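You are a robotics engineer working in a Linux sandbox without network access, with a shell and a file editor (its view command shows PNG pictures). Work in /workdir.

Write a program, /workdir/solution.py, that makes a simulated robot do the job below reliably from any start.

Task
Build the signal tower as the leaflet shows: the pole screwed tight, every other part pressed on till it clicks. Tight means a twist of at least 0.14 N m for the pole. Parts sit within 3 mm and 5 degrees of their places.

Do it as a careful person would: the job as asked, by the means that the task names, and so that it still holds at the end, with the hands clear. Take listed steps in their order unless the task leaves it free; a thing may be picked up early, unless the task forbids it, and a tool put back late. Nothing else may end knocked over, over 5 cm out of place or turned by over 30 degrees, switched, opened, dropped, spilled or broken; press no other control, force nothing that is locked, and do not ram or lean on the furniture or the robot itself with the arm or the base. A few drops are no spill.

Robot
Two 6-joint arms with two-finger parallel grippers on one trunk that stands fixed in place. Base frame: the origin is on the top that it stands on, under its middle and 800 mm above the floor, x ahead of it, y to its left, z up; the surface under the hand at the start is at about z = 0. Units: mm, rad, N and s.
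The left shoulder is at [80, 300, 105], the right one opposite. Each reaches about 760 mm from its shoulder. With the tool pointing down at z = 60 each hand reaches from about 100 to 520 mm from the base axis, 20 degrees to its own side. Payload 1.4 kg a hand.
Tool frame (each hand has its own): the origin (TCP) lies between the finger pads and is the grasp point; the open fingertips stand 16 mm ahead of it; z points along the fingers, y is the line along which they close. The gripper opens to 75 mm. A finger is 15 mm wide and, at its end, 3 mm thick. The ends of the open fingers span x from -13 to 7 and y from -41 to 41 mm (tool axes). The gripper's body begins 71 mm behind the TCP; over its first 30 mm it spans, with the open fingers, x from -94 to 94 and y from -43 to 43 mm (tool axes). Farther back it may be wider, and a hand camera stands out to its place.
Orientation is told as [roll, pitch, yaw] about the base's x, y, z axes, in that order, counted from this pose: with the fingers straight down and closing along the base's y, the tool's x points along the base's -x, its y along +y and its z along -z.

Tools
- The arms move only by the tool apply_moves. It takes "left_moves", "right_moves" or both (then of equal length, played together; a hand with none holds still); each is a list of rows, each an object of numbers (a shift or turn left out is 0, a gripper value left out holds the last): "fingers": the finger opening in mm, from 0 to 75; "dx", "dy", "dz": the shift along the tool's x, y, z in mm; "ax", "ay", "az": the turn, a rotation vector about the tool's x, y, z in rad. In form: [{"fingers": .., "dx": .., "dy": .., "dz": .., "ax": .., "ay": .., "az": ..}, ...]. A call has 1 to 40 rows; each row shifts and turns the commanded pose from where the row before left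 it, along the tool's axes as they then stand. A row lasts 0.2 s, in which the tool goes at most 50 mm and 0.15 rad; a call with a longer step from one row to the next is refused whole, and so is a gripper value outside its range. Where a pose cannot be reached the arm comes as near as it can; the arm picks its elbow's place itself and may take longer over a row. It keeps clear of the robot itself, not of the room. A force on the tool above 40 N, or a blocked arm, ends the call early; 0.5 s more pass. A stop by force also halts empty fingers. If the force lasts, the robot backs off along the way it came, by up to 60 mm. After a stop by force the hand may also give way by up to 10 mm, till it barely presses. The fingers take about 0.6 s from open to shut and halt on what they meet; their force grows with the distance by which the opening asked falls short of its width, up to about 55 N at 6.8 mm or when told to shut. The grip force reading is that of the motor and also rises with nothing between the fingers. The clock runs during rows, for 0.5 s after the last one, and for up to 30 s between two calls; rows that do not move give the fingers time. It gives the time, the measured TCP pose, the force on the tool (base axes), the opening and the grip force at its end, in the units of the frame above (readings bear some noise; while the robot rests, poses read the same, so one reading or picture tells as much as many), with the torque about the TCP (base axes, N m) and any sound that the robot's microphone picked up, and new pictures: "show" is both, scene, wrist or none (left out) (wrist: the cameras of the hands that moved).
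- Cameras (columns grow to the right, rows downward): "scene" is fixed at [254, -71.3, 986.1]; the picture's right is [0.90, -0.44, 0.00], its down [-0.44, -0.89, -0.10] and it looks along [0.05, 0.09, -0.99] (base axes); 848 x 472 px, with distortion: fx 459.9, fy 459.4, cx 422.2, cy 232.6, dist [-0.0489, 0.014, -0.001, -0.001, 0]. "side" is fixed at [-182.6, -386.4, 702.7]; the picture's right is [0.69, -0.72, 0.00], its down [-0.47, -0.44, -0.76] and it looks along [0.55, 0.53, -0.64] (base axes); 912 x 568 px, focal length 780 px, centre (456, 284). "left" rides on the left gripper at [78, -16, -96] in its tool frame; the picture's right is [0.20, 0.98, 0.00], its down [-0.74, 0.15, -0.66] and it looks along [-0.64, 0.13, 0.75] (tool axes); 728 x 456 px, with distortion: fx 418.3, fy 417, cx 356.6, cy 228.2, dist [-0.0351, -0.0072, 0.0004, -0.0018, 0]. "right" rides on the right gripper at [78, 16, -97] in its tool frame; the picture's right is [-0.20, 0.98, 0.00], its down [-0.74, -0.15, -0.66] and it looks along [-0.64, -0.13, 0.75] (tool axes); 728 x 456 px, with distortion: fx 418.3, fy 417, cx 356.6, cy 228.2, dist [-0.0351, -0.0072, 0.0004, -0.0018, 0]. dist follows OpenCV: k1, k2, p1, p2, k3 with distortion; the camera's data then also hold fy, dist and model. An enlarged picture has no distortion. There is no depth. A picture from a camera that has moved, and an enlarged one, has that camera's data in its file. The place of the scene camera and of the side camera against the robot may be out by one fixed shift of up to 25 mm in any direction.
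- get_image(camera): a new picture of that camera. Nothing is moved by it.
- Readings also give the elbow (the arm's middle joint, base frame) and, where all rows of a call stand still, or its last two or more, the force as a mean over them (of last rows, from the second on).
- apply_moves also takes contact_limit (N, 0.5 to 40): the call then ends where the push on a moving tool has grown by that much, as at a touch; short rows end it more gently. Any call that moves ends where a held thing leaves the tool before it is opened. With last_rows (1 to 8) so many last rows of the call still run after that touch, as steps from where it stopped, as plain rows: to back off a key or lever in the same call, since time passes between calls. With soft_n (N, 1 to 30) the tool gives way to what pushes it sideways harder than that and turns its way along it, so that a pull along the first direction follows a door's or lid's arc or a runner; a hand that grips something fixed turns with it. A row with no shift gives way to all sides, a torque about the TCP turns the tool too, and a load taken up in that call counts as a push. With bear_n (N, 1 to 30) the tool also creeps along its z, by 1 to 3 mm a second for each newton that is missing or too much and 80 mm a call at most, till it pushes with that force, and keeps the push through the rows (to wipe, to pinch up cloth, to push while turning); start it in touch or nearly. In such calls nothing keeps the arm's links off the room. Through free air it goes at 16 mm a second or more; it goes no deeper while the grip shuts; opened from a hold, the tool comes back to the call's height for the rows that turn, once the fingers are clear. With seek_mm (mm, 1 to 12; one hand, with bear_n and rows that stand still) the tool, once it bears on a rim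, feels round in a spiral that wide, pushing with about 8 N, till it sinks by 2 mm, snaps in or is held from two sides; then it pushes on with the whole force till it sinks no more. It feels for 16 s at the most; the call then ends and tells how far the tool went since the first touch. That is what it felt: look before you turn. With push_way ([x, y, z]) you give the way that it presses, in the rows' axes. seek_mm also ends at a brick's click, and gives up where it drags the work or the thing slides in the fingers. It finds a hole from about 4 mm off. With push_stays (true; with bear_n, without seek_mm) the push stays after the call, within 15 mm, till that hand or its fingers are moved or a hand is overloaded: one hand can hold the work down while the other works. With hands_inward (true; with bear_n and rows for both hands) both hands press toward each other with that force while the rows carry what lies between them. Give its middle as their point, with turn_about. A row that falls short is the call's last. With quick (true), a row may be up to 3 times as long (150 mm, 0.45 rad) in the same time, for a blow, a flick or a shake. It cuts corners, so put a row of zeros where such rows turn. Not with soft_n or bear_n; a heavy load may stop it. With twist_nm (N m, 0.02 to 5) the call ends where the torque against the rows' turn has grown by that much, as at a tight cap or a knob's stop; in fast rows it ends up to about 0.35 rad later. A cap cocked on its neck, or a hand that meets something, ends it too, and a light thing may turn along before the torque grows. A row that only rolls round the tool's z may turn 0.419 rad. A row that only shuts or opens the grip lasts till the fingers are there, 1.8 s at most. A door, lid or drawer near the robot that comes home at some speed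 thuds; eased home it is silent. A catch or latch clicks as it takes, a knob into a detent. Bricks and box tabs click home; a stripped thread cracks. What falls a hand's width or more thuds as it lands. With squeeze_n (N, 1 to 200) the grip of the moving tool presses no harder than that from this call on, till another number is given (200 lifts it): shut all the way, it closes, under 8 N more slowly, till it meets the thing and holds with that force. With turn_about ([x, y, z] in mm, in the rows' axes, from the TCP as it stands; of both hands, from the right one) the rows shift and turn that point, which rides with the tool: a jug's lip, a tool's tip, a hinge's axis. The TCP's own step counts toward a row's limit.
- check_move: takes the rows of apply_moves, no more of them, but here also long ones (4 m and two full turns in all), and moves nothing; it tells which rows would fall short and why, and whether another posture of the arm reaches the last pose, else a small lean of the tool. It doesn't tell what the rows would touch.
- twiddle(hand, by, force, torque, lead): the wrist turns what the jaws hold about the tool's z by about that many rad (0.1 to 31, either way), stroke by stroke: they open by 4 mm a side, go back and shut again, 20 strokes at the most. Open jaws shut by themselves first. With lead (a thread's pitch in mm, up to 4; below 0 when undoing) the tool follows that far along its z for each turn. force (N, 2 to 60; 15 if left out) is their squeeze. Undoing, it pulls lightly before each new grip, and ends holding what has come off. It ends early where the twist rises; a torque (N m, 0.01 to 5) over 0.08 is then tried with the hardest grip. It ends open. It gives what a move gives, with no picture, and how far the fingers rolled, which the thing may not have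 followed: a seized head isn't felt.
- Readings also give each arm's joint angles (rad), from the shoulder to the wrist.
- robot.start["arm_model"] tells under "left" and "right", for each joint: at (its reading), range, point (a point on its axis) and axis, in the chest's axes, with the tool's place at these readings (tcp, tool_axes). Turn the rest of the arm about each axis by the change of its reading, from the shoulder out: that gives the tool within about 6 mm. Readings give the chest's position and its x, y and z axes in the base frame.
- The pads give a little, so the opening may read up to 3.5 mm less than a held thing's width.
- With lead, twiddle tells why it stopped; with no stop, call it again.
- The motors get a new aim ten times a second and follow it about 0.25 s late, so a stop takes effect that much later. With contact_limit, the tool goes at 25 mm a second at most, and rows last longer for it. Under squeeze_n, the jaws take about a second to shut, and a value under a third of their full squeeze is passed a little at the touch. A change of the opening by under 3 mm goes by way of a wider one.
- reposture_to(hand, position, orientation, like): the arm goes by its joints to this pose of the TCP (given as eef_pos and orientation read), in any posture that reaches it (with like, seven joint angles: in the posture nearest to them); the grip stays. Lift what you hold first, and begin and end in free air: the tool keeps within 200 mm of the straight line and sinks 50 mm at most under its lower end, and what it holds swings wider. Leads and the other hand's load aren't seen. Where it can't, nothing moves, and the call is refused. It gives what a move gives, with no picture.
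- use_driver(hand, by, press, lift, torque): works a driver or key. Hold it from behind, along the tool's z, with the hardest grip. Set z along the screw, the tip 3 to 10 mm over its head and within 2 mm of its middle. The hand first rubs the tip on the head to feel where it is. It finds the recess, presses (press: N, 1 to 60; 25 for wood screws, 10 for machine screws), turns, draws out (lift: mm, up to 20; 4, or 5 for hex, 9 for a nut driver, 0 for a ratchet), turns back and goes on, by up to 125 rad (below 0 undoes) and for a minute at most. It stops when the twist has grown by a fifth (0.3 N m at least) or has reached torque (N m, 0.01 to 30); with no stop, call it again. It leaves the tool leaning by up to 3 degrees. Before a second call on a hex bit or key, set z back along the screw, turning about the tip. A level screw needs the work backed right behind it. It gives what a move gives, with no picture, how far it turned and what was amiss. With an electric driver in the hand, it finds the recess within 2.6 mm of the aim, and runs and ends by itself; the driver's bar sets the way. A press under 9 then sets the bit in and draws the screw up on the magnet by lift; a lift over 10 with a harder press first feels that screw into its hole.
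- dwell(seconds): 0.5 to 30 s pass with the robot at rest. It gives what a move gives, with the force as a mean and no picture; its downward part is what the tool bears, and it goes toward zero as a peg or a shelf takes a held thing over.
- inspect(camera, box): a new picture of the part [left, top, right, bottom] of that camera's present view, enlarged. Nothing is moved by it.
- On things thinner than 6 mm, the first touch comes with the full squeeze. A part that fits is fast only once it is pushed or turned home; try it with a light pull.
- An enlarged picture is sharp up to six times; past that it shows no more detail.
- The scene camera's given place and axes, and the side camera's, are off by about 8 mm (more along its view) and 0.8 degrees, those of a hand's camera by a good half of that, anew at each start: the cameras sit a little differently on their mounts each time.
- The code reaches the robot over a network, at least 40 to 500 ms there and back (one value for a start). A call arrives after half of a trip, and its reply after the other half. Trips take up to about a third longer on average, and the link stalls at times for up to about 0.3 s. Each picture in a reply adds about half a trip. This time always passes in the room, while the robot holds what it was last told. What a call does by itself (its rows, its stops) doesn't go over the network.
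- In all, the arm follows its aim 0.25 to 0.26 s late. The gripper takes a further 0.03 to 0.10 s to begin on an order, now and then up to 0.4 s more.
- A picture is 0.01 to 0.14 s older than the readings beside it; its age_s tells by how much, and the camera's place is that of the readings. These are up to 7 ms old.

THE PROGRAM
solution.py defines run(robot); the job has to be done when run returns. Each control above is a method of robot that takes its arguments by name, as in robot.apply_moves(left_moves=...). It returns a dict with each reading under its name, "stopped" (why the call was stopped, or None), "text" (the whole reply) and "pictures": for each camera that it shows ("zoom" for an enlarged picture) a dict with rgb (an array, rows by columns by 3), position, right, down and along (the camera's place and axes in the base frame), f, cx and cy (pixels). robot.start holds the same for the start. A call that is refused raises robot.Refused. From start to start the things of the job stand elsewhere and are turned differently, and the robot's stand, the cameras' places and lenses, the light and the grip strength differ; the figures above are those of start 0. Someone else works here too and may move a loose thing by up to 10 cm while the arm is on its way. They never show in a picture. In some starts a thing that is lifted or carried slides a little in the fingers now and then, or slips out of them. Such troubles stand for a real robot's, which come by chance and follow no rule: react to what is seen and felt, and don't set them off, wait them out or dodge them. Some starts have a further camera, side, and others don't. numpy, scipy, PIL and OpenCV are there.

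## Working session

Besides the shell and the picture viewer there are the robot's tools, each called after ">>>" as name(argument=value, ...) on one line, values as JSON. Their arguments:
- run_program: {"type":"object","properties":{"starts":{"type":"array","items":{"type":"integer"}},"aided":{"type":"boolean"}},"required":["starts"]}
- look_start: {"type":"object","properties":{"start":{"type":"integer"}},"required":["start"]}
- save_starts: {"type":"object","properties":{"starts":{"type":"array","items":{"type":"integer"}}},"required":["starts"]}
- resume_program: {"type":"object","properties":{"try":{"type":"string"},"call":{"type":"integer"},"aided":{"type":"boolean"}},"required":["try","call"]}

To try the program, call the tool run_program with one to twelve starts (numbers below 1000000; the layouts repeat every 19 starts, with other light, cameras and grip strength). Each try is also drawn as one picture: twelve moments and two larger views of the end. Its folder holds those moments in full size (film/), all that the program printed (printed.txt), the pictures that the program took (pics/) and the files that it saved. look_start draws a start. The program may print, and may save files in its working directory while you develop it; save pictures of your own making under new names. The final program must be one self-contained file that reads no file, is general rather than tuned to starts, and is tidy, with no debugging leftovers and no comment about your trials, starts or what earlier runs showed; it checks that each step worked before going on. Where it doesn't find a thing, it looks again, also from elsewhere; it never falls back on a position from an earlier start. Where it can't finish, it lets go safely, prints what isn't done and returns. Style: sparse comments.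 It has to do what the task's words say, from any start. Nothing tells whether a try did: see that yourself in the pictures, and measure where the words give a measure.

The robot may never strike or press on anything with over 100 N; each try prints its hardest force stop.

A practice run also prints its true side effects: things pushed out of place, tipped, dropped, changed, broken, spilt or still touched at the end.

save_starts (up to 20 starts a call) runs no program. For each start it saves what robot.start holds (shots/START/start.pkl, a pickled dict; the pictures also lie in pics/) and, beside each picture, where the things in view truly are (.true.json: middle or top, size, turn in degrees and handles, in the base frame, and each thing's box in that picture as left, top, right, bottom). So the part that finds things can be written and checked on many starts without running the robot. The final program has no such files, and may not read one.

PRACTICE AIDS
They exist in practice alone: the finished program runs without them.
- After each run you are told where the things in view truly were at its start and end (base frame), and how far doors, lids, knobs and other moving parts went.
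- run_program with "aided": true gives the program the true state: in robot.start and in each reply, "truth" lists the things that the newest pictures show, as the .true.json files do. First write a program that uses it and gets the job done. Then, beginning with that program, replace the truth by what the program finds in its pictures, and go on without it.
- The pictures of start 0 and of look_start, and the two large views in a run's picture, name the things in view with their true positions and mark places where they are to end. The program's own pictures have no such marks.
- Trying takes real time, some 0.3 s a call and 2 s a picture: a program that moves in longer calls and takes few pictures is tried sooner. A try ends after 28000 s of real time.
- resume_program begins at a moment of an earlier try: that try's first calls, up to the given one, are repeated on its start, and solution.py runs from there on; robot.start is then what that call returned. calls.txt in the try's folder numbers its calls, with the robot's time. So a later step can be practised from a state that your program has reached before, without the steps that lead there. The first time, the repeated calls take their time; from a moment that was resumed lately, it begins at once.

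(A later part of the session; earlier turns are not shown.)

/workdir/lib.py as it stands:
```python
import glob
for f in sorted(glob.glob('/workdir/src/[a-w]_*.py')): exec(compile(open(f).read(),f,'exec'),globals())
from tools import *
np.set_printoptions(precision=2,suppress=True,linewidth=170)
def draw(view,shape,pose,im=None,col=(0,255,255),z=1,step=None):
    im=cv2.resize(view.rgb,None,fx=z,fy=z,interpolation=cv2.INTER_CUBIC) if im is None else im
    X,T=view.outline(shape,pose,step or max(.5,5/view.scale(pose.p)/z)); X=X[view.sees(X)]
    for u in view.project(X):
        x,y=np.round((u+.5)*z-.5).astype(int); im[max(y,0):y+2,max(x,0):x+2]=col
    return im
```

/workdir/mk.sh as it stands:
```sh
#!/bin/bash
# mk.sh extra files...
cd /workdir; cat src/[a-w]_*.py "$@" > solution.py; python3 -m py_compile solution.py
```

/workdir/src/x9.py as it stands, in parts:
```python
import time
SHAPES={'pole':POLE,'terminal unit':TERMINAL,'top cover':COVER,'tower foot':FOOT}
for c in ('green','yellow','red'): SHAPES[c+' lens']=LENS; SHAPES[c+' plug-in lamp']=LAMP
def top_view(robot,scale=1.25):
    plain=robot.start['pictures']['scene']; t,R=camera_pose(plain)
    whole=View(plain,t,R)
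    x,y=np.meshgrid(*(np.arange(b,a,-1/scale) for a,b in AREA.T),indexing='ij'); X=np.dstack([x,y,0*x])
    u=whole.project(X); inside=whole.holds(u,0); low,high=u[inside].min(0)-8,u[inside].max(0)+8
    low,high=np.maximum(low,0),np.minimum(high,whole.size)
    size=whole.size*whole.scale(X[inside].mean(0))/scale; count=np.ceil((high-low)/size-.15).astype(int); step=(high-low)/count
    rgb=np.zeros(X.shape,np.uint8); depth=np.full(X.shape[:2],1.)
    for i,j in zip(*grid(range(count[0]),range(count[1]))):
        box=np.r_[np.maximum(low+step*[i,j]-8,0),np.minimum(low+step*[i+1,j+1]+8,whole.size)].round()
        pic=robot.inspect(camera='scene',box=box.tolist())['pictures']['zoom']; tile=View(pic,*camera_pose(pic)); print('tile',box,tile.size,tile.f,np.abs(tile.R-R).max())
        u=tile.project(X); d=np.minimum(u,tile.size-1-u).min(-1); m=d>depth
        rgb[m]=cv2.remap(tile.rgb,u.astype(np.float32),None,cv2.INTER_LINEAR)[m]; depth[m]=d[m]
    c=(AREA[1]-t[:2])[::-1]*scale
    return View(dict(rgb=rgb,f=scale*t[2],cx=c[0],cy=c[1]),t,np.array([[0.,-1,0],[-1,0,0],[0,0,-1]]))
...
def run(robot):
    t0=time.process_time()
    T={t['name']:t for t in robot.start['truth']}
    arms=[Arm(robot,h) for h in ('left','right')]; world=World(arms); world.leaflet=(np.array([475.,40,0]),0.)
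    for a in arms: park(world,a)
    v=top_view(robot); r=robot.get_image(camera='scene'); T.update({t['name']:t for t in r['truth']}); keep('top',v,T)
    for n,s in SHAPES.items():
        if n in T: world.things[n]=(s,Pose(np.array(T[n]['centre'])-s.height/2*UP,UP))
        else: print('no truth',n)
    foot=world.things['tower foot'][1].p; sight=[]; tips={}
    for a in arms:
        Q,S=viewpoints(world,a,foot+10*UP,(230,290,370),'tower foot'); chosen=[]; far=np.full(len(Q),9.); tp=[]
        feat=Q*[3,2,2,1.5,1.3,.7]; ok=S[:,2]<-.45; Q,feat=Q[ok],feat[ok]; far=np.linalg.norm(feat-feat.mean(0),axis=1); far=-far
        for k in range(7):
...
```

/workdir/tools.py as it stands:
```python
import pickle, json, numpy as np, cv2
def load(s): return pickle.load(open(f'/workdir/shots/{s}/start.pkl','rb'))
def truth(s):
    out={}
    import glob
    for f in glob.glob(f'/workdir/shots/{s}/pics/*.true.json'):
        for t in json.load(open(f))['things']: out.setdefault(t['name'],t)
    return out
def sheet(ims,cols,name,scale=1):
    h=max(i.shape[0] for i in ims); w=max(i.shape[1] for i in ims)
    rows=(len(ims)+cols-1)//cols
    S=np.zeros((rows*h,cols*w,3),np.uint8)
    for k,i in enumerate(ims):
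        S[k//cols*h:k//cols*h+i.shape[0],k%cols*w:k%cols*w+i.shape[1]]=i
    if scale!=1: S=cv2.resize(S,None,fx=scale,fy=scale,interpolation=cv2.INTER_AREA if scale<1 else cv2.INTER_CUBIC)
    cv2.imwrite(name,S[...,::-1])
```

```bash
cd /workdir && for s in 1 4 9 15; do echo == $s; grep -E "tile|no view|no truth|^left|^right|res|fall|short|reach" runs/014_start$s/printed.txt | cut -c1-200; done; python3 - <<'E'
from lib import *
ims=[]
for s in (1,4,9,15):
    L=pickle.load(open(f'runs/014_start{s}/log.pkl','rb')); ims.append(L[0][1]['rgb'])
sheet(ims,2,'v/a.png',.85)
E
```

```text
== 1
tile [155.  33. 422. 228.] [848 475] [1216. 1216.] 0.0
tile [155. 212. 422. 407.] [848 475] [1216.5 1216.5] 0.0
tile [406.  33. 674. 228.] [848 475] [1215.5 1215.5] 0.0
tile [406. 212. 674. 407.] [848 475] [1215. 1215.] 0.0
left [ 0.23 -0.3   1.17 -0.81 -1.6   0.02] [ 0.1  -2.59 -6.69] [-0.99 -0.66 -0.01] 0.968327643041123 [-3.23 -5.19  0.  ]
  res [-1.67  0.73  0.82] [ 0.16 -0.86]
  res [-1.32  0.61  0.36] [0.06 0.57]
  res [ 0.37  0.24 -0.04] [0.78 0.04]
  res [ 0.43 -3.04  0.3 ] [0.73 0.1 ]
  res [ 2.2  -0.38 -0.04] [0.62 0.25]
  res [ 1.13  0.31 -0.74] [-0.21 -0.22]
  res [-0.96  0.   -0.2 ] [0.91 1.27]
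right [-0.   -0.41  0.94 -0.38 -1.34  0.24] [ 2.89 -0.23  7.77] [-0.23  0.3   0.02] 0.9803636228109354 [-1.33 -1.45  0.  ]
  res [-2.11  0.2  -1.18] [0.49 0.88]
  res [-1.06 -0.12 -0.18] [ 0.04 -0.62]
  res [ 2.18 -0.27  0.31] [0.45 0.28]
  res [0.69 1.95 0.76] [0.59 0.22]
  res [-1.45 -0.05 -0.4 ] [1.15 0.69]
  res [ 0.57 -1.31  0.9 ] [ 0.78 -0.17]
  res [0.89 0.01 0.08] [-0.45 -0.07]
== 4
tile [162.   0. 493. 165.] [848 475] [1497.9 1497.9] 0.0
tile [162. 149. 493. 323.] [848 475] [1504.7 1504.7] 0.0
tile [162. 307. 493. 472.] [848 475] [1494.9 1494.9] 0.0
tile [477.   0. 809. 165.] [848 475] [1466.5 1466.5] 0.0
tile [477. 149. 809. 323.] [848 475] [1473. 1473.] 0.0
tile [477. 307. 809. 472.] [848 475] [1463.2 1463.2] 0.0
left [-0.08 -0.57  1.08  0.01 -1.14 -0.68] [ 2.33 -1.67  7.48] [-0.33 -0.2  -0.14] 0.9635730748533989 [-8.52 -3.89  0.  ]
  res [-1.04  0.41 -1.23] [ 0.49 -1.08]
  res [-1.09  0.53  0.49] [0.45 0.09]
  res [ 1.79 -1.07  0.49] [0.58 0.12]
  res [-0.95 -0.67 -0.6 ] [1.46 0.02]
  res [0.08 1.08 0.64] [0.74 0.24]
  res [ 0.22  0.16 -0.09] [-0.35 -0.23]
  res [ 1.49 -0.47  0.21] [0.98 0.55]
right [ 0.17  0.24  0.5  -1.8  -0.17 -0.35] [ 1.22  0.98 -0.7 ] [-0.44 -0.06 -0.01] 0.9830443722649085 [2.64 4.52 0.  ]
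  res [-1.57 -0.09 -0.84] [-0.14  0.23]
  res [-0.13  0.05  0.98] [0.32 0.33]
  res [ 0.43  0.85 -0.21] [0.46 0.22]
  res [-0.98  0.2   0.53] [1.22 0.16]
  res [ 0.6  -0.27  0.01] [-0.45 -0.45]
  res [-0.17 -0.02 -0.25] [0.45 0.33]
  res [ 2.1  -0.67  0.35] [ 1.34 -0.51]
== 9
tile [115.  46. 411. 271.] [848 475] [1112.6 1112.6] 0.0
tile [115. 255. 411. 472.] [848 475] [1143. 1143.] 0.0
tile [395.  46. 690. 271.] [848 475] [1113.8 1113.8] 0.0
tile [395. 255. 690. 472.] [848 475] [1143.8 1143.8] 0.0
left [-0.35 -0.66  0.08 -4.54  1.7  -2.07] [ 1.14 -2.09 -3.88] [0.19 0.12 0.57] 0.9895018536032866 [20.67  0.29  0.  ]
  res [-0.41  0.38 -0.34] [ 0.02 -0.83]
  res [-0.99  0.32  0.85] [-0.13 -0.1 ]
  res [ 0.12 -0.43  0.6 ] [0.5  0.06]
  res [ 1.52 -0.84 -0.76] [ 1.34 -0.11]
  res [-0.46 -0.96  0.27] [ 0.58 -0.27]
  res [ 0.49  2.21 -0.34] [0.04 0.57]
right [-0.55 -0.01  1.11 -1.65  2.41  2.06] [-0.15 -3.56  9.7 ] [ 0.04  0.2  -0.27] 0.9791619225043932 [0.08 5.17 0.  ]
  res [-3.16 -0.24 -1.94] [0.36 0.6 ]
  res [-1.18 -0.05 -0.45] [ 0.25 -1.57]
  res [ 1.81 -0.33  0.68] [0.53 0.02]
  res [0.66 1.65 1.05] [1.02 0.23]
  res [-0.81  0.27 -0.47] [1.38 0.96]
  res [ 0.84 -0.3   1.52] [ 1.12 -0.09]
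  res [ 0.58 -0.53 -0.13] [-0.02 -1.39]
== 15
tile [ 45.   0. 376. 168.] [848 475] [1352.9 1352.9] 0.0
tile [ 45. 152. 376. 324.] [848 475] [1359. 1359.] 0.0
tile [ 45. 308. 376. 472.] [848 475] [1349.5 1349.5] 0.0
tile [360.   0. 691. 168.] [848 475] [1366.4 1366.4] 0.0
tile [360. 152. 691. 324.] [848 475] [1374. 1374.] 0.0
tile [360. 308. 691. 472.] [848 475] [1363.4 1363.4] 0.0
left [-0.11 -0.13 -0.03 -4.32 -1.55 -0.21] [-2.38  2.46 10.51] [0.01 0.4  0.26] 0.9840386983176488 [16.08 -6.22  0.  ]
  res [-1.78  0.36 -0.54] [ 0.27 -0.63]
  res [-0.63  0.64  0.71] [ 0.14 -0.46]
  res [ 1.36 -1.18  0.94] [ 0.5  -0.11]
  res [-0.79  0.43  0.55] [ 1.45 -0.26]
  res [-0.52 -2.19 -3.09] [ 1.02 -0.09]
  res [ 1.74  0.4  -0.22] [-0.25 -0.33]
  res [0.87 0.5  0.51] [1.04 0.41]
right [-0.15 -0.24  0.92  0.74 -1.68  0.26] [ 1.29  1.23 -0.64] [-0.82  0.33  0.13] 0.990772918338863 [-4.17 -2.65  0.  ]
  res [-0.8   0.48 -0.54] [0.07 0.76]
  res [-2.32 -0.37  0.01] [-0.03  0.6 ]
  res [1.08 1.95 0.71] [0.34 0.08]
  res [-1.17 -0.97 -0.55] [1.41 0.13]
  res [ 0.26 -0.88 -0.3 ] [0.95 0.01]
  res [0.97 0.51 1.22] [-0.14  0.09]
  res [ 1.27 -0.23  0.37] [ 0.36 -0.11]
```

View /workdir/v/a.png

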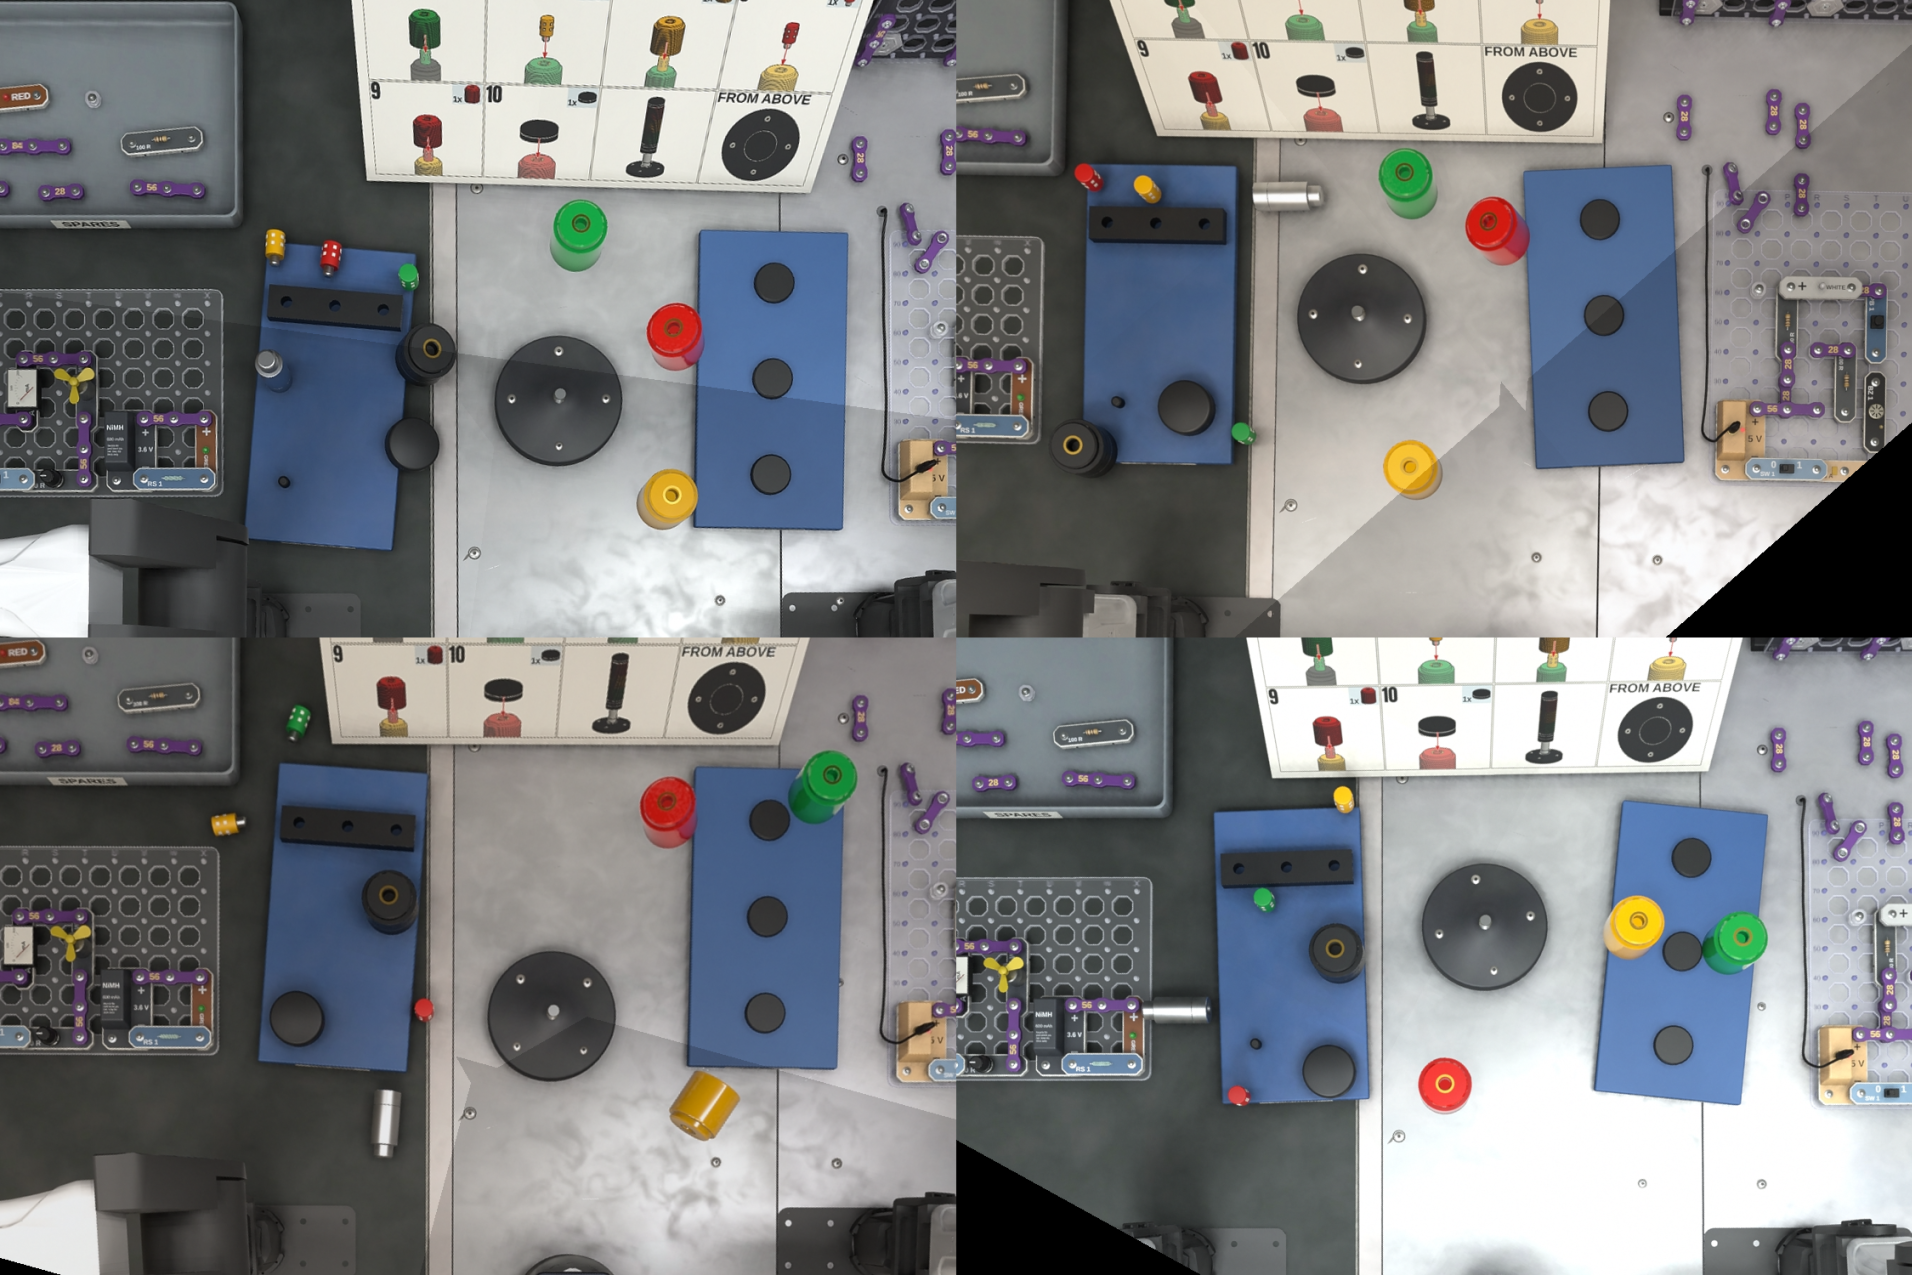

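```bash
cd /workdir && python3 - <<'E'
s=open('src/x9.py').read()
s=s.replace("plain=robot.start['pictures']['scene']; t,R","plain=robot.get_image(camera='scene')['pictures']['scene']; RAW.append(plain); t,R")
s=s.replace("print('tile',box,tile.size,tile.f,np.abs(tile.R-R).max())","RAW.append(pic)")
s=s.replace("import time\n","import time\nRAW=[]\n")
s=s.replace("v=top_view(robot);","v=top_view(robot); pickle.dump(RAW,open('raw.pkl','wb'));")
open('src/x9.py','w').write(s)
E
./mk.sh src/xbase.py src/x9.py
```

```text
(no output)
```

>>> run_program(starts=[0,2,3,5,6,7,8,10,11,12], aided=true)

```text
start 0: the program ran to its end; ended at 121 s after 76 calls; force stops 0; side effects: none; picture: runs/015_start0/film.png
truly, at the start (base frame, mm): tower foot middle [422.0, 96.0, 17.0], turned 156.0 degrees; pole middle [354.0, 350.0, 31.0], turned 30.0 degrees; terminal unit middle [384.0, 261.0, 31.0], turned 152.0 degrees; green plug-in lamp middle [511.0, 297.0, 16.0], turned -23.0 degrees; green lens middle [264.0, -108.0, 36.0], turned -26.0 degrees; yellow plug-in lamp middle [208.0, 257.0, 16.0], turned 136.0 degrees; yellow lens middle [288.0, -199.0, 36.0], turned 37.0 degrees; red plug-in lamp middle [300.0, 199.0, 28.0], turned -123.0 degrees; red lens middle [400.0, -50.0, 24.0], turned 45.0 degrees; top cover middle [252.0, 327.0, 21.0], turned -19.0 degrees; clear spacer middle [390.0, -295.0, 16.0], turned -90.0 degrees; clear spacer middle [390.0, -295.0, 9.0], turned -90.0 degrees; white diode module middle [390.0, -351.0, 25.0], turned -90.0 degrees; resistor module middle [363.0, -323.0, 10.0], turned 0.0 degrees; lamp board middle [360.0, 266.0, 12.0], turned -90.0 degrees; power lead middle [355.0, -250.0, 10.0]
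truly, at the end (base frame, mm): tower foot middle [422.0, 96.0, 17.0], turned 156.0 degrees; pole middle [354.0, 350.0, 31.0], turned 30.0 degrees; terminal unit middle [384.0, 261.0, 31.0], turned 152.0 degrees; green plug-in lamp middle [511.0, 297.0, 16.0], turned -23.0 degrees; green lens middle [264.0, -108.0, 36.0], turned -26.0 degrees; yellow plug-in lamp middle [208.0, 257.0, 16.0], turned 136.0 degrees; yellow lens middle [288.0, -199.0, 36.0], turned 37.0 degrees; red plug-in lamp middle [300.0, 199.0, 28.0], turned -123.0 degrees; red lens middle [400.0, -50.0, 24.0], turned 45.0 degrees; top cover middle [252.0, 327.0, 21.0], turned -19.0 degrees; fan switch module middle [251.0, 590.0, 16.0], turned -90.0 degrees; speed knob middle [251.0, 534.0, 25.0], turned to -0.0 degrees (shut 0.0, open 180.0); speed control module middle [251.0, 534.0, 10.0], turned -90.0 degrees; battery block middle [279.0, 632.0, 16.0], turned -90.0 degrees; three-stud link middle [307.0, 590.0, 16.0], turned -90.0 degrees; three-stud link middle [279.0, 506.0, 16.0], turned 0.0 degrees
truly, parts that move: fan turns from 0 (shut) to 360 (open) degrees: -0 at the start, -0 to -0 on the way, -0 at the end; speed knob turns from 0 (shut) to 180 (open) degrees: -0 at the start, -0 to -0 on the way, -0 at the end; fan switch slides from 0 (shut) to 6 (open) mm: 0 at the start, 0 to 0 on the way, 0 at the end
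-5] F [-0.2, -1.1, -0.9] [0.03, -0.01, 0.02] open 74.9 0.0  
   q [ 1.4  -0.17  2.38  0.09 -0.73 -1.95]
    [-5.53  4.09  2.43] [ 1.79 -1.77] 0.91 [3.87 0.26 9.17] 0.88
cal 87.2 p [330.5 127.8 154.3] z [23.6  3.7] dq [ -2  16 -16  11   6   4] F [-2.5, -2.9, -2.2] [0.02, -0.03, -0.02] open 74.9 0.1  
   q [ 1.03  0.71  0.78  1.38 -0.32 -1.77]
    [-3.82  4.4   5.81] [ 1.64 -1.89] 0.95 [3.81 0.26 9.14] 0.9
cal 91.2 p [335.3  17.  129.9] z [17.4 18.5] dq [ -3 -13   7  -6   7   9] F [0.5, 1.1, 1.6] [-0.01, 0.03, -0.02] open 74.9 0.1  
   q [ 0.86  0.3   1.47  0.9  -0.01 -0.02]
    [-1.53  0.58  7.32] [ 1.14 -0.88] 0.93 [3.83 0.13 9.32] 0.92
cal 95.4 p [369.8  89.5 110.5] z [31.7 -6.6] dq [  5  21 -25  18 -13   7] F [-0.9, -2.5, -0.9] [-0.01, 0.02, 0.01] open 74.9 0.1  
   q [ 1.16  0.88  0.84  1.3  -0.6   1.19]
    [-3.2   2.18  7.39] [ 0.51 -1.69] 0.95 [3.97 0.26 9.37] 0.88
cal 98.6 p [299.5 -66.9 153.3] z [40.  21.4] dq [ -2 -10  11  -9   5   4] F [-0.2, 0.7, 0.7] [0.0, -0.05, -0.03] open 74.9 0.0  
   q [ 1.13 -0.36  2.39  0.3  -0.48  1.36]
    [-0.54  1.4   7.5 ] [ 0.99 -1.19] 0.86 [3.83 0.25 9.18] 0.88
right [ 0.14  0.34  0.3  -0.26 -0.5   1.81] [-0.08 -1.97  7.68] [-0.23  0.17  0.08] 0.9882541656997572 [-0.04  2.1   0.  ]
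  res [-1.87 -0.03 -0.31] [-0.22  0.4 ]
  res [-0.47  0.85  1.24] [0.03 0.31]
  res [ 0.22 -0.97  0.41] [0.51 0.07]
  res [ 1.17 -0.56 -0.46] [ 1.07 -0.43]
  res [1.68 0.37 0.56] [0.37 0.02]
  res [-1.37  1.04 -0.32] [ 0.73 -0.2 ]
  res [ 0.4  -0.65  0.06] [0.37 0.58]
green lens 103.5 p [ 255.08 -119.91  118.84] z [2.4 2. ] dq [  0   7  -5   0   3 -11] F [-0.3, -0.5, -1.9] [0.0, -0.04, 0.0] open 74.9 0.0  
green lens 105.7 p [ 228.99 -137.31  107.07] z [18.5 17.7] dq [ -3  -8  13 -12  -2  -7] F [0.6, -0.2, 0.7] [-0.03, 0.04, 0.0] open 74.9 0.0  
yellow lens 107.8 p [ 274.57 -203.    118.04] z [3.2 1.2] dq [-2  7 -6  6  4 -3] F [-1.9, -0.1, -0.5] [0.04, -0.04, 0.02] open 74.9 0.1  
yellow lens 109.8 p [ 238.16 -194.68  103.31] z [28.2 -3.2] dq [  7 -12  14 -10 -15 -11] F [-0.3, 1.2, 1.2] [0.02, 0.01, 0.04] open 74.9 0.1  
red lens 112.6 p [391.17 -75.32 105.15] z [ 0. 18.] dq [ 1  8 -3 -2  6 -9] F [-2.0, -1.5, -1.2] [0.03, -0.04, 0.0] open 74.9 0.1  
red lens 115.5 p [362.72 -74.91  95.43] z [20.8 15.4] dq [  2  -5  14 -12  -2  12] F [0.9, -0.3, 0.8] [0.03, 0.02, 0.0] open 74.9 0.1  
parked 121.0 p [  67.3  -626.62  226.66] z [  0.4 -38.5] dq [ -6  -7 -11  13  10   6] F [0.0, -1.0, 0.0] [-0.01, 0.0, 0.0] open 74.9 0.1  
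cpu 18.055326724

start 2: the program ran to its end; ended at 137 s after 76 calls; force stops 0; side effects: none; picture: runs/015_start2/film.png
truly, at the start (base frame, mm): tower foot middle [449.0, 74.0, 17.0], turned -95.0 degrees; pole middle [231.0, 327.0, 43.0], turned -45.0 degrees; terminal unit middle [281.0, 208.0, 31.0], turned -176.0 degrees; green plug-in lamp middle [230.0, 230.0, 28.0], turned 39.0 degrees; green lens middle [438.0, -58.0, 31.0], turned -172.0 degrees; yellow plug-in lamp middle [385.0, 297.0, 28.0], turned 68.0 degrees; yellow lens middle [269.0, -113.0, 36.0], turned 23.0 degrees; red plug-in lamp middle [374.0, 204.0, 28.0], turned 43.0 degrees; red lens middle [256.0, 1.0, 24.0], turned 161.0 degrees; top cover middle [329.0, 307.0, 21.0], turned 19.0 degrees; clear spacer middle [390.0, -295.0, 16.0], turned -90.0 degrees; clear spacer middle [390.0, -295.0, 9.0], turned -90.0 degrees; white diode module middle [390.0, -351.0, 25.0], turned -90.0 degrees; resistor module middle [363.0, -323.0, 10.0], turned 0.0 degrees; power lead middle [355.0, -250.0, 10.0]; two-stud link middle [465.0, -290.0, 8.0], turned -34.0 degrees
truly, at the end (base frame, mm): tower foot middle [449.0, 74.0, 17.0], turned -95.0 degrees; pole middle [231.0, 327.0, 43.0], turned -45.0 degrees; terminal unit middle [281.0, 208.0, 31.0], turned -176.0 degrees; green plug-in lamp middle [230.0, 230.0, 28.0], turned 39.0 degrees; green lens middle [438.0, -58.0, 31.0], turned -172.0 degrees; yellow plug-in lamp middle [385.0, 297.0, 28.0], turned 68.0 degrees; yellow lens middle [269.0, -113.0, 36.0], turned 23.0 degrees; red plug-in lamp middle [374.0, 204.0, 28.0], turned 43.0 degrees; red lens middle [256.0, 1.0, 24.0], turned 161.0 degrees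; top cover middle [329.0, 307.0, 21.0], turned 19.0 degrees; fan switch module middle [251.0, 590.0, 16.0], turned -90.0 degrees; speed knob middle [251.0, 534.0, 25.0], turned to -0.0 degrees (shut 0.0, open 180.0); speed control module middle [251.0, 534.0, 10.0], turned -90.0 degrees; battery block middle [279.0, 632.0, 16.0], turned -90.0 degrees; three-stud link middle [307.0, 590.0, 16.0], turned -90.0 degrees; three-stud link middle [279.0, 506.0, 16.0], turned 0.0 degrees
truly, parts that move: speed knob turns from 0 (shut) to 180 (open) degrees: -0 at the start, -0 to -0 on the way, -0 at the end; fan switch slides from 0 (shut) to 6 (open) mm: 0 at the start, 0 to 0 on the way, 0 at the end; fan turns from 0 (shut) to 360 (open) degrees: -0 at the start, -0 to -0 on the way, -0 at the end
10   5 -14   5] F [0.1, -1.7, -0.2] [0.05, 0.03, -0.03] open 75.2 0.0  
   q [ 1.45  0.58  1.33  1.37 -1.02  0.49]
    [ -1.8    4.39 -14.58] [2.34 0.99] 0.93 [-2.81  2.77 21.59] 0.95
cal 99.1 p [315.1 -79.9 154.4] z [41.3 18.9] dq [ -7  -6  10 -11   8   3] F [0.4, 0.7, 0.4] [-0.06, 0.01, 0.0] open 75.2 0.1  
   q [ 1.06 -0.35  2.38  0.3  -0.48  1.37]
    [-0.6  15.45 -3.95] [0.16 0.42] 0.91 [-2.77  2.78 21.61] 0.92
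cal 106.3 p [289.  -53.  151.2] z [23.9 43.4] dq [-2 -7  5 -4  4 -7] F [1.5, 0.5, 0.4] [-0.04, 0.0, 0.0] open 75.2 0.0  
   q [ 0.46 -0.4   2.52  0.06  0.52 -1.39]
    [ 6.85 12.97  7.47] [-0.85 -0.2 ] 0.94 [-2.75  2.81 21.65] 0.9
cal 109.3 p [228.8  58.4 128.5] z [44.2 22.4] dq [-1  6 -8 -2 -7 -2] F [0.2, -1.3, -0.2] [0.03, 0.03, 0.0] open 75.2 0.0  
   q [ 1.33 -0.16  2.37  0.09 -0.72 -1.95]
    [ 6.1  10.86  0.21] [ 0.97 -0.13] 0.83 [-2.78  2.81 21.61] 0.95
cal 112.4 p [358.6 111.3 153.8] z [24.   2.1] dq [ -5  25 -34  22   9   6] F [-1.8, -1.9, -1.8] [-0.01, 0.01, 0.0] open 75.2 0.1  
   q [ 0.96  0.73  0.75  1.39 -0.32 -1.77]
    [ 4.98  5.79 -4.41] [ 1.77 -1.45] 0.94 [-2.7   2.8  21.59] 0.9
right [ 0.03 -0.3   1.13 -0.24 -1.23 -0.96] [-3.36  0.89 -4.42] [-0.41 -0.12  0.24] 0.9831000257488068 [-1.37 -0.24  0.  ]
  res [-2.26  0.65 -0.25] [-0.01  0.21]
  res [0.58 1.77 0.92] [0.11 0.04]
  res [-1.91  0.18 -0.2 ] [1.18 0.47]
  res [ 1.   -0.34  0.64] [0.26 0.25]
  res [ 0.36 -0.76  0.37] [0.13 0.38]
  res [-0.24 -0.88 -0.45] [ 0.64 -0.17]
  res [ 1.32 -0.18 -0.1 ] [ 0.88 -0.55]
green lens 116.0 p [423.33 -58.44 108.27] z [8.7 5. ] dq [ -1 -21  19 -13  11   5] F [1.7, 1.6, 0.3] [0.0, 0.02, 0.0] open 75.2 0.0  
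green lens 120.1 p [391.46 -85.66  90.95] z [27.1 17.5] dq [  2 -14   9  -8  -4   6] F [0.8, 0.5, 0.1] [0.02, 0.02, -0.05] open 75.2 0.1  
yellow lens 123.2 p [ 258.81 -121.43  117.76] z [2.2 2.4] dq [ 7  5 -6  6 -6 -4] F [-0.4, -0.6, -0.8] [0.03, 0.05, -0.01] open 75.2 0.0  
yellow lens 125.5 p [ 221.2  -124.64  103.4 ] z [27.9  5.4] dq [  7 -13  15 -13 -11  -3] F [-0.9, -0.3, 0.6] [-0.01, 0.05, 0.03] open 75.2 0.2  
red lens 128.2 p [244.97 -10.42 107.97] z [2.2 2.7] dq [ -6  18 -17   7   7  10] F [-1.8, -1.7, 0.0] [0.03, 0.01, -0.03] open 75.2 0.2  
red lens 130.5 p [229.12 -35.43  93.28] z [14.1 21.3] dq [-5 -9  9 -9  5  4] F [0.9, 2.3, -0.2] [0.0, 0.02, -0.01] open 75.2 0.0  
parked 136.7 p [  67.41 -626.16  224.37] z [  1. -38.] dq [ -1 -13  -9   6  -2  -4] F [1.1, -0.5, -1.7] [-0.03, 0.01, -0.02] open 75.2 0.0  
cpu 17.874514079

start 3: the program ran to its end; ended at 152 s after 74 calls; force stops 0; side effects: none; picture: runs/015_start3/film.png
truly, at the start (base frame, mm): tower foot middle [249.0, -2.0, 17.0], turned 102.0 degrees; pole middle [429.0, 153.0, 43.0], turned 153.0 degrees; terminal unit middle [298.0, 219.0, 31.0], turned 117.0 degrees; green plug-in lamp middle [239.0, 187.0, 28.0], turned 94.0 degrees; green lens middle [404.0, -90.0, 24.0], turned 127.0 degrees; yellow plug-in lamp middle [402.0, 271.0, 28.0], turned 40.0 degrees; yellow lens middle [429.0, 1.0, 24.0], turned 167.0 degrees; red plug-in lamp middle [281.0, 306.0, 8.0], turned 11.0 degrees; red lens middle [349.0, -221.0, 36.0], turned 20.0 degrees; top cover middle [325.0, 135.0, 21.0], turned 35.0 degrees; two-stud link middle [415.0, -340.0, 8.0], turned -34.0 degrees; two-stud link middle [442.0, -321.0, 7.0], turned 10.0 degrees; clear spacer middle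 [340.0, -345.0, 16.0], turned -90.0 degrees; clear spacer middle [340.0, -345.0, 9.0], turned -90.0 degrees; power lead middle [305.0, -300.0, 10.0]; two-stud link middle [433.0, -385.0, 8.0], turned 178.0 degrees
truly, at the end (base frame, mm): tower foot middle [249.0, -2.0, 17.0], turned 102.0 degrees; pole middle [429.0, 153.0, 43.0], turned 153.0 degrees; terminal unit middle [298.0, 219.0, 31.0], turned 117.0 degrees; green plug-in lamp middle [239.0, 187.0, 28.0], turned 94.0 degrees; green lens middle [404.0, -90.0, 24.0], turned 127.0 degrees; yellow plug-in lamp middle [402.0, 271.0, 28.0], turned 40.0 degrees; yellow lens middle [429.0, 1.0, 24.0], turned 167.0 degrees; red plug-in lamp middle [281.0, 306.0, 8.0], turned 11.0 degrees; red lens middle [349.0, -221.0, 36.0], turned 20.0 degrees; top cover middle [325.0, 135.0, 21.0], turned 35.0 degrees; fan switch module middle [201.0, 540.0, 16.0], turned -90.0 degrees; battery block middle [229.0, 582.0, 16.0], turned -90.0 degrees; speed knob middle [201.0, 484.0, 25.0], turned to -0.0 degrees (shut 0.0, open 180.0); speed control module middle [201.0, 484.0, 10.0], turned -90.0 degrees; three-stud link middle [257.0, 540.0, 16.0], turned -90.0 degrees; fuse module middle [172.0, -429.0, 9.0], turned -90.0 degrees
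truly, parts that move: speed knob turns from 0 (shut) to 180 (open) degrees: -0 at the start, -0 to -0 on the way, -0 at the end; fan switch slides from 0 (shut) to 6 (open) mm: 0 at the start, 0 to 0 on the way, 0 at the end; slide switch slides from 0 (shut) to 6 (open) mm: 0 at the start, 0 to 0 on the way, 0 at the end; fan turns from 0 (shut) to 360 (open) degrees: -0 at the start, -0 to -0 on the way, -0 at the end
0.3, 0.3] [-0.01, 0.02, -0.01] open 75.0 0.0  
   q [ 1.02  0.14  1.71  1.1  -0.   -0.01]
    [-8.18  9.18 -0.54] [ 2.22 -0.39] 0.91 [-1.26  5.64 17.49] 0.83
cal 106.9 p [  90.  -103.8  171. ] z [25.3 13.6] dq [ 15  -7   9  13 -15 -20] F [0.1, 0.3, -0.1] [0.02, 0.04, 0.01] open 75.0 0.1  
   q [ 1.7  -0.36  1.95  1.35 -0.5  -0.71]
    [-8.27  6.78 -7.71] [2.93 0.05] 0.89 [-1.39  5.6  17.42] 0.8
cal 113.6 p [185.5  36.3  96.3] z [ 25.9 -13.2] dq [-6  6 -1 -8  6  4] F [-0.8, -1.3, -0.5] [-0.01, 0.0, -0.03] open 75.0 0.1  
   q [ 1.34  0.4   1.47  1.41 -0.51 -1.95]
    [ 2.57  2.6  -1.6 ] [ 2.88 -1.48] 0.9 [-1.28  5.64 17.52] 0.88
cal 122.3 p [246.  -98.2 152.3] z [14.  21.7] dq [ 3 -5 10 -8  1 -2] F [0.4, 0.1, 1.2] [-0.05, 0.02, -0.01] open 75.0 0.1  
   q [ 0.98 -0.43  2.16  0.94  0.01  1.59]
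    [-6.92  2.35 -3.26] [ 1.2 -0.3] 0.94 [-1.26  5.77 17.18] 0.7
cal 125.8 p [ 312.1 -121.2  115.1] z [-15.   28.8] dq [ -1   9 -10   9   9   0] F [0.1, -0.8, 0.2] [-0.02, -0.01, -0.02] open 75.0 0.1  
   q [0.42 0.12 1.76 1.31 0.61 1.87]
    [-7.68  4.93  2.64] [ 0.51 -0.45] 0.93 [-1.46  5.69 17.45] 0.9
right [-0.04 -0.03  0.74 -0.63 -1.26  1.22] [-5.49 -0.95  0.06] [-0.84 -0.03 -0.03] 0.9804254997403595 [ 0.56 -1.12  0.  ]
  res [-0.41 -0.14 -0.83] [0.15 0.92]
  res [-0.89 -0.54  0.45] [ 0.08 -0.07]
  res [-0.    1.02  0.07] [ 0.42 -0.1 ]
  res [-0.84  2.07  0.22] [0.75 0.05]
  res [ 1.63 -1.67  0.34] [1.39 0.07]
  res [1.12 0.02 0.48] [0.37 0.14]
  res [-0.14 -0.34 -0.25] [-0.15 -0.35]
green lens 130.1 p [ 400.54 -101.96  108.36] z [2.7 2.3] dq [  7   9  -4   5 -10 -10] F [-2.1, -1.8, -0.5] [-0.01, 0.01, 0.01] open 75.0 0.1  
green lens 133.7 p [ 364.01 -110.08   93.25] z [21.5 13.4] dq [ -5 -14  17 -16  -2  -7] F [0.0, 0.9, -0.7] [-0.01, 0.02, 0.03] open 75.0 0.0  
yellow lens 137.1 p [420.6  -22.52 105.73] z [-0.7 17.9] dq [-6 12 -9  4  9 -7] F [-3.4, -2.0, -0.8] [-0.02, 0.01, 0.04] open 75.0 0.0  
yellow lens 140.8 p [392.5  -26.96  91.72] z [19.5 16.4] dq [ 5 -8  5 -8 -9  3] F [1.3, 1.3, 0.7] [0.02, 0.05, 0.0] open 75.0 0.2  
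red lens 144.4 p [ 341.87 -220.31  116.88] z [3.2 0.6] dq [ -5 -21  20   4   4  -3] F [1.3, 0.5, 0.9] [0.01, 0.01, -0.01] open 75.0 0.1  
red lens 147.1 p [ 297.23 -233.13   99.92] z [31.4  8.6] dq [  0 -14  14  -8   0  -3] F [1.6, 0.5, 1.4] [-0.02, -0.01, 0.04] open 75.0 0.2  
parked 152.2 p [  67.57 -621.76  229.26] z [  0.6 -38.8] dq [ -7  14 -19   8   9   8] F [0.6, 0.8, -1.1] [0.02, -0.02, -0.02] open 75.0 0.0  
cpu 17.943763905999997

start 5: the program ran to its end; ended at 134 s after 76 calls; force stops 0; side effects: none; picture: runs/015_start5/film.png
truly, at the start (base frame, mm): tower foot middle [224.0, 77.0, 17.0], turned -5.0 degrees; pole middle [483.0, 278.0, 43.0], turned 86.0 degrees; terminal unit middle [387.0, 299.0, 31.0], turned 145.0 degrees; green plug-in lamp middle [344.0, 395.0, 16.0], turned 8.0 degrees; green lens middle [173.0, -129.0, 25.0], turned -92.0 degrees; yellow plug-in lamp middle [384.0, 362.0, 28.0], turned -130.0 degrees; yellow lens middle [278.0, -44.0, 36.0], turned 102.0 degrees; red plug-in lamp middle [460.0, 345.0, 28.0], turned -20.0 degrees; red lens middle [466.0, 31.0, 24.0], turned -101.0 degrees; top cover middle [208.0, 284.0, 18.0], turned -75.0 degrees; white diode module middle [390.0, -301.0, 25.0], turned -90.0 degrees; two-stud link middle [390.0, -343.0, 16.0], turned -90.0 degrees; clear spacer middle [390.0, -245.0, 16.0], turned -90.0 degrees; resistor module middle [363.0, -273.0, 10.0], turned 0.0 degrees; lamp board middle [355.0, 314.0, 12.0], turned -89.0 degrees; clear spacer middle [390.0, -245.0, 9.0], turned -90.0 degrees
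truly, at the end (base frame, mm): tower foot middle [224.0, 77.0, 17.0], turned -5.0 degrees; pole middle [483.0, 278.0, 43.0], turned 86.0 degrees; terminal unit middle [387.0, 299.0, 31.0], turned 145.0 degrees; green plug-in lamp middle [344.0, 395.0, 16.0], turned 8.0 degrees; green lens middle [173.0, -129.0, 25.0], turned -92.0 degrees; yellow plug-in lamp middle [384.0, 362.0, 28.0], turned -130.0 degrees; yellow lens middle [278.0, -44.0, 36.0], turned 102.0 degrees; red plug-in lamp middle [460.0, 345.0, 28.0], turned -20.0 degrees; red lens middle [466.0, 31.0, 24.0], turned -101.0 degrees; top cover middle [208.0, 284.0, 18.0], turned -75.0 degrees; speed knob middle [251.0, 584.0, 25.0], turned to -0.0 degrees (shut 0.0, open 180.0); fan switch module middle [251.0, 640.0, 16.0], turned -90.0 degrees; speed control module middle [251.0, 584.0, 10.0], turned -90.0 degrees; three-stud link middle [279.0, 556.0, 16.0], turned 0.0 degrees; battery block middle [279.0, 682.0, 16.0], turned -90.0 degrees; reed switch module middle [251.0, 472.0, 16.0], turned -90.0 degrees
truly, parts that move: fan turns from 0 (shut) to 360 (open) degrees: -0 at the start, -0 to -0 on the way, -0 at the end; speed knob turns from 0 (shut) to 180 (open) degrees: -0 at the start, -0 to -0 on the way, -0 at the end; fan switch slides from 0 (shut) to 6 (open) mm: 0 at the start, 0 to 0 on the way, 0 at the end; slide switch slides from 0 (shut) to 6 (open) mm: 0 at the start, 0 to 0 on the way, 0 at the end
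] [0.02, 0.04, -0.03] open 74.9 0.0  
   q [ 1.57 -0.42  2.42  0.53 -0.52  1.23]
    [-4.68 23.87  5.52] [-0.95  0.57] 0.92 [-4.93 -3.66 15.74] 0.53
cal 93.9 p [ 278.7 -122.   151.4] z [-0.6 34.9] dq [ -3   6 -15  14   7   7] F [-0.6, 0.4, -1.0] [-0.02, -0.06, -0.01] open 74.9 0.0  
   q [ 0.49 -0.32  2.06  1.07  0.58  1.84]
    [-2.99 21.73  3.24] [-2.14 -0.32] 0.75 [-1.48 -1.54 11.64] 0.53
cal 97.4 p [213.3  68.6 121.2] z [14.6 -2.7] dq [  1  17 -30  23  -5  -9] F [-1.0, -2.8, -0.3] [0.03, 0.06, -0.02] open 74.9 0.1  
   q [ 1.39  0.52  1.24  1.39 -0.27  1.33]
    [-5.58 18.26 -3.09] [ 0.4  -0.64] 0.94 [-2.71 -2.31 12.77] 0.58
cal 104.5 p [170.6 -37.2 124.5] z [ 3.6 45. ] dq [  0 -12   8  -4   6 -13] F [1.0, 1.0, 0.8] [-0.05, -0.03, -0.01] open 74.9 0.0  
   q [ 0.71 -0.51  2.57  0.33  0.59 -1.24]
    [10.67  5.68 -6.63] [-1.28  0.33] 0.91 [-1.42 -1.37 11.13] 0.6
cal 107.9 p [135.4  93.9 154.9] z [17.3  4.2] dq [  9  19 -29  20 -11 -11] F [-0.2, -1.9, -1.4] [0.0, 0.02, 0.0] open 74.9 0.0  
   q [ 1.41  0.37  1.26  1.39 -0.3  -1.82]
    [ 7.81 -3.18 -0.12] [ 1.88 -0.51] 0.92 [-2.97 -2.48 13.24] 0.5
right [ 0.25  0.45  0.59 -0.23  0.4  -1.23] [ 3.34 -4.84 -8.39] [-0.27  0.36  0.14] 0.9791986116521093 [-5.54  6.18  0.  ]
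  res [-1.35  0.04 -0.37] [-0.32  0.29]
  res [-0.49  0.94  0.38] [0.53 0.05]
  res [-0.38  0.62  0.77] [0.32 0.99]
  res [ 0.53 -0.05 -1.14] [-0.22 -0.25]
  res [ 0.33 -0.37 -0.06] [ 1.3  -0.06]
  res [ 1.07 -0.98  0.3 ] [0.14 0.38]
  res [ 0.15 -0.16  0.19] [ 2.05 -0.26]
green lens 111.7 p [ 161.52 -129.55  110.38] z [1.9 2. ] dq [ -3  -1   9 -11   9   3] F [0.2, 1.1, 0.3] [-0.05, -0.03, -0.04] open 74.9 0.0  
green lens 114.6 p [ 130.9  -142.8    98.38] z [21.9  6.6] dq [ 5 -3  6 -9 -8  2] F [0.3, 1.0, 0.5] [0.04, 0.04, 0.01] open 74.9 0.1  
yellow lens 117.5 p [266.98 -52.59 120.46] z [2.7 2.5] dq [-5  8 -4  7  8 11] F [-1.3, -2.1, -1.8] [0.02, 0.02, 0.0] open 74.9 0.1  
yellow lens 119.8 p [239.17 -85.92  99.82] z [21.  24.5] dq [ -3  -8  13 -18   4   7] F [-0.2, 0.4, 1.1] [-0.02, 0.0, -0.01] open 74.9 0.1  
red lens 124.0 p [435.93  22.87 106.7 ] z [15.1 12. ] dq [ -7  25 -31  18   6  -4] F [-2.7, -0.9, -1.3] [0.02, -0.03, 0.0] open 74.9 0.1  
red lens 127.3 p [373.41  26.71 106.92] z [33.7  8.6] dq [ -1  -6  17 -16  -4  10] F [0.5, 1.1, 1.0] [-0.03, 0.03, 0.02] open 74.9 0.0  
parked 134.3 p [  67.09 -630.32  232.54] z [  0.8 -39.1] dq [ -1 -13  10  13   1   4] F [-0.3, -1.0, 1.0] [-0.04, 0.02, 0.01] open 74.9 0.0  
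cpu 18.127833754

start 6: the program ran to its end; ended at 144 s after 74 calls; force stops 0; side effects: none; picture: runs/015_start6/film.png
truly, at the start (base frame, mm): tower foot middle [236.0, -18.0, 17.0], turned -108.0 degrees; pole middle [403.0, 172.0, 43.0], turned 118.0 degrees; terminal unit middle [278.0, 161.0, 31.0], turned 77.0 degrees; green plug-in lamp middle [257.0, 317.0, 10.0], turned -179.0 degrees; green lens middle [425.0, -93.0, 24.0], turned -168.0 degrees; yellow plug-in lamp middle [286.0, 226.0, 28.0], turned -78.0 degrees; yellow lens middle [402.0, 49.0, 24.0], turned -148.0 degrees; red plug-in lamp middle [183.0, 146.0, 16.0], turned 107.0 degrees; red lens middle [297.0, -190.0, 36.0], turned -92.0 degrees; top cover middle [193.0, 195.0, 21.0], turned -90.0 degrees; two-stud link middle [415.0, -340.0, 8.0], turned -34.0 degrees; two-stud link middle [442.0, -321.0, 7.0], turned 10.0 degrees; clear spacer middle [340.0, -345.0, 16.0], turned -90.0 degrees; clear spacer middle [340.0, -345.0, 9.0], turned -90.0 degrees; power lead middle [305.0, -300.0, 10.0]; two-stud link middle [433.0, -385.0, 8.0], turned 178.0 degrees
truly, at the end (base frame, mm): tower foot middle [236.0, -18.0, 17.0], turned -108.0 degrees; pole middle [403.0, 172.0, 43.0], turned 118.0 degrees; terminal unit middle [278.0, 161.0, 31.0], turned 77.0 degrees; green plug-in lamp middle [257.0, 317.0, 10.0], turned -179.0 degrees; green lens middle [425.0, -93.0, 24.0], turned -168.0 degrees; yellow plug-in lamp middle [286.0, 226.0, 28.0], turned -78.0 degrees; yellow lens middle [402.0, 49.0, 24.0], turned -148.0 degrees; red plug-in lamp middle [183.0, 146.0, 16.0], turned 107.0 degrees; red lens middle [297.0, -190.0, 36.0], turned -92.0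 degrees; top cover middle [193.0, 195.0, 21.0], turned -90.0 degrees; fan switch module middle [201.0, 540.0, 16.0], turned -90.0 degrees; battery block middle [229.0, 582.0, 16.0], turned -90.0 degrees; speed knob middle [201.0, 484.0, 25.0], turned to 0.0 degrees (shut 0.0, open 180.0); speed control module middle [201.0, 484.0, 10.0], turned -90.0 degrees; fuse module middle [172.0, -429.0, 9.0], turned -90.0 degrees; buzzer module middle [228.0, -457.0, 9.0], turned -180.0 degrees
truly, parts that move: speed knob turns from 0 (shut) to 180 (open) degrees: 0 at the start, 0 to 0 on the way, 0 at the end; slide switch slides from 0 (shut) to 6 (open) mm: 0 at the start, 0 to 0 on the way, 0 at the end; fan turns from 0 (shut) to 360 (open) degrees: -0 at the start, -0 to -0 on the way, -0 at the end; fan switch slides from 0 (shut) to 6 (open) mm: 0 at the start, 0 to 0 on the way, 0 at the end
62  -7.46] [ 4.14 -0.8 ] 0.94 [-0.38 -4.3   9.21] 0.5
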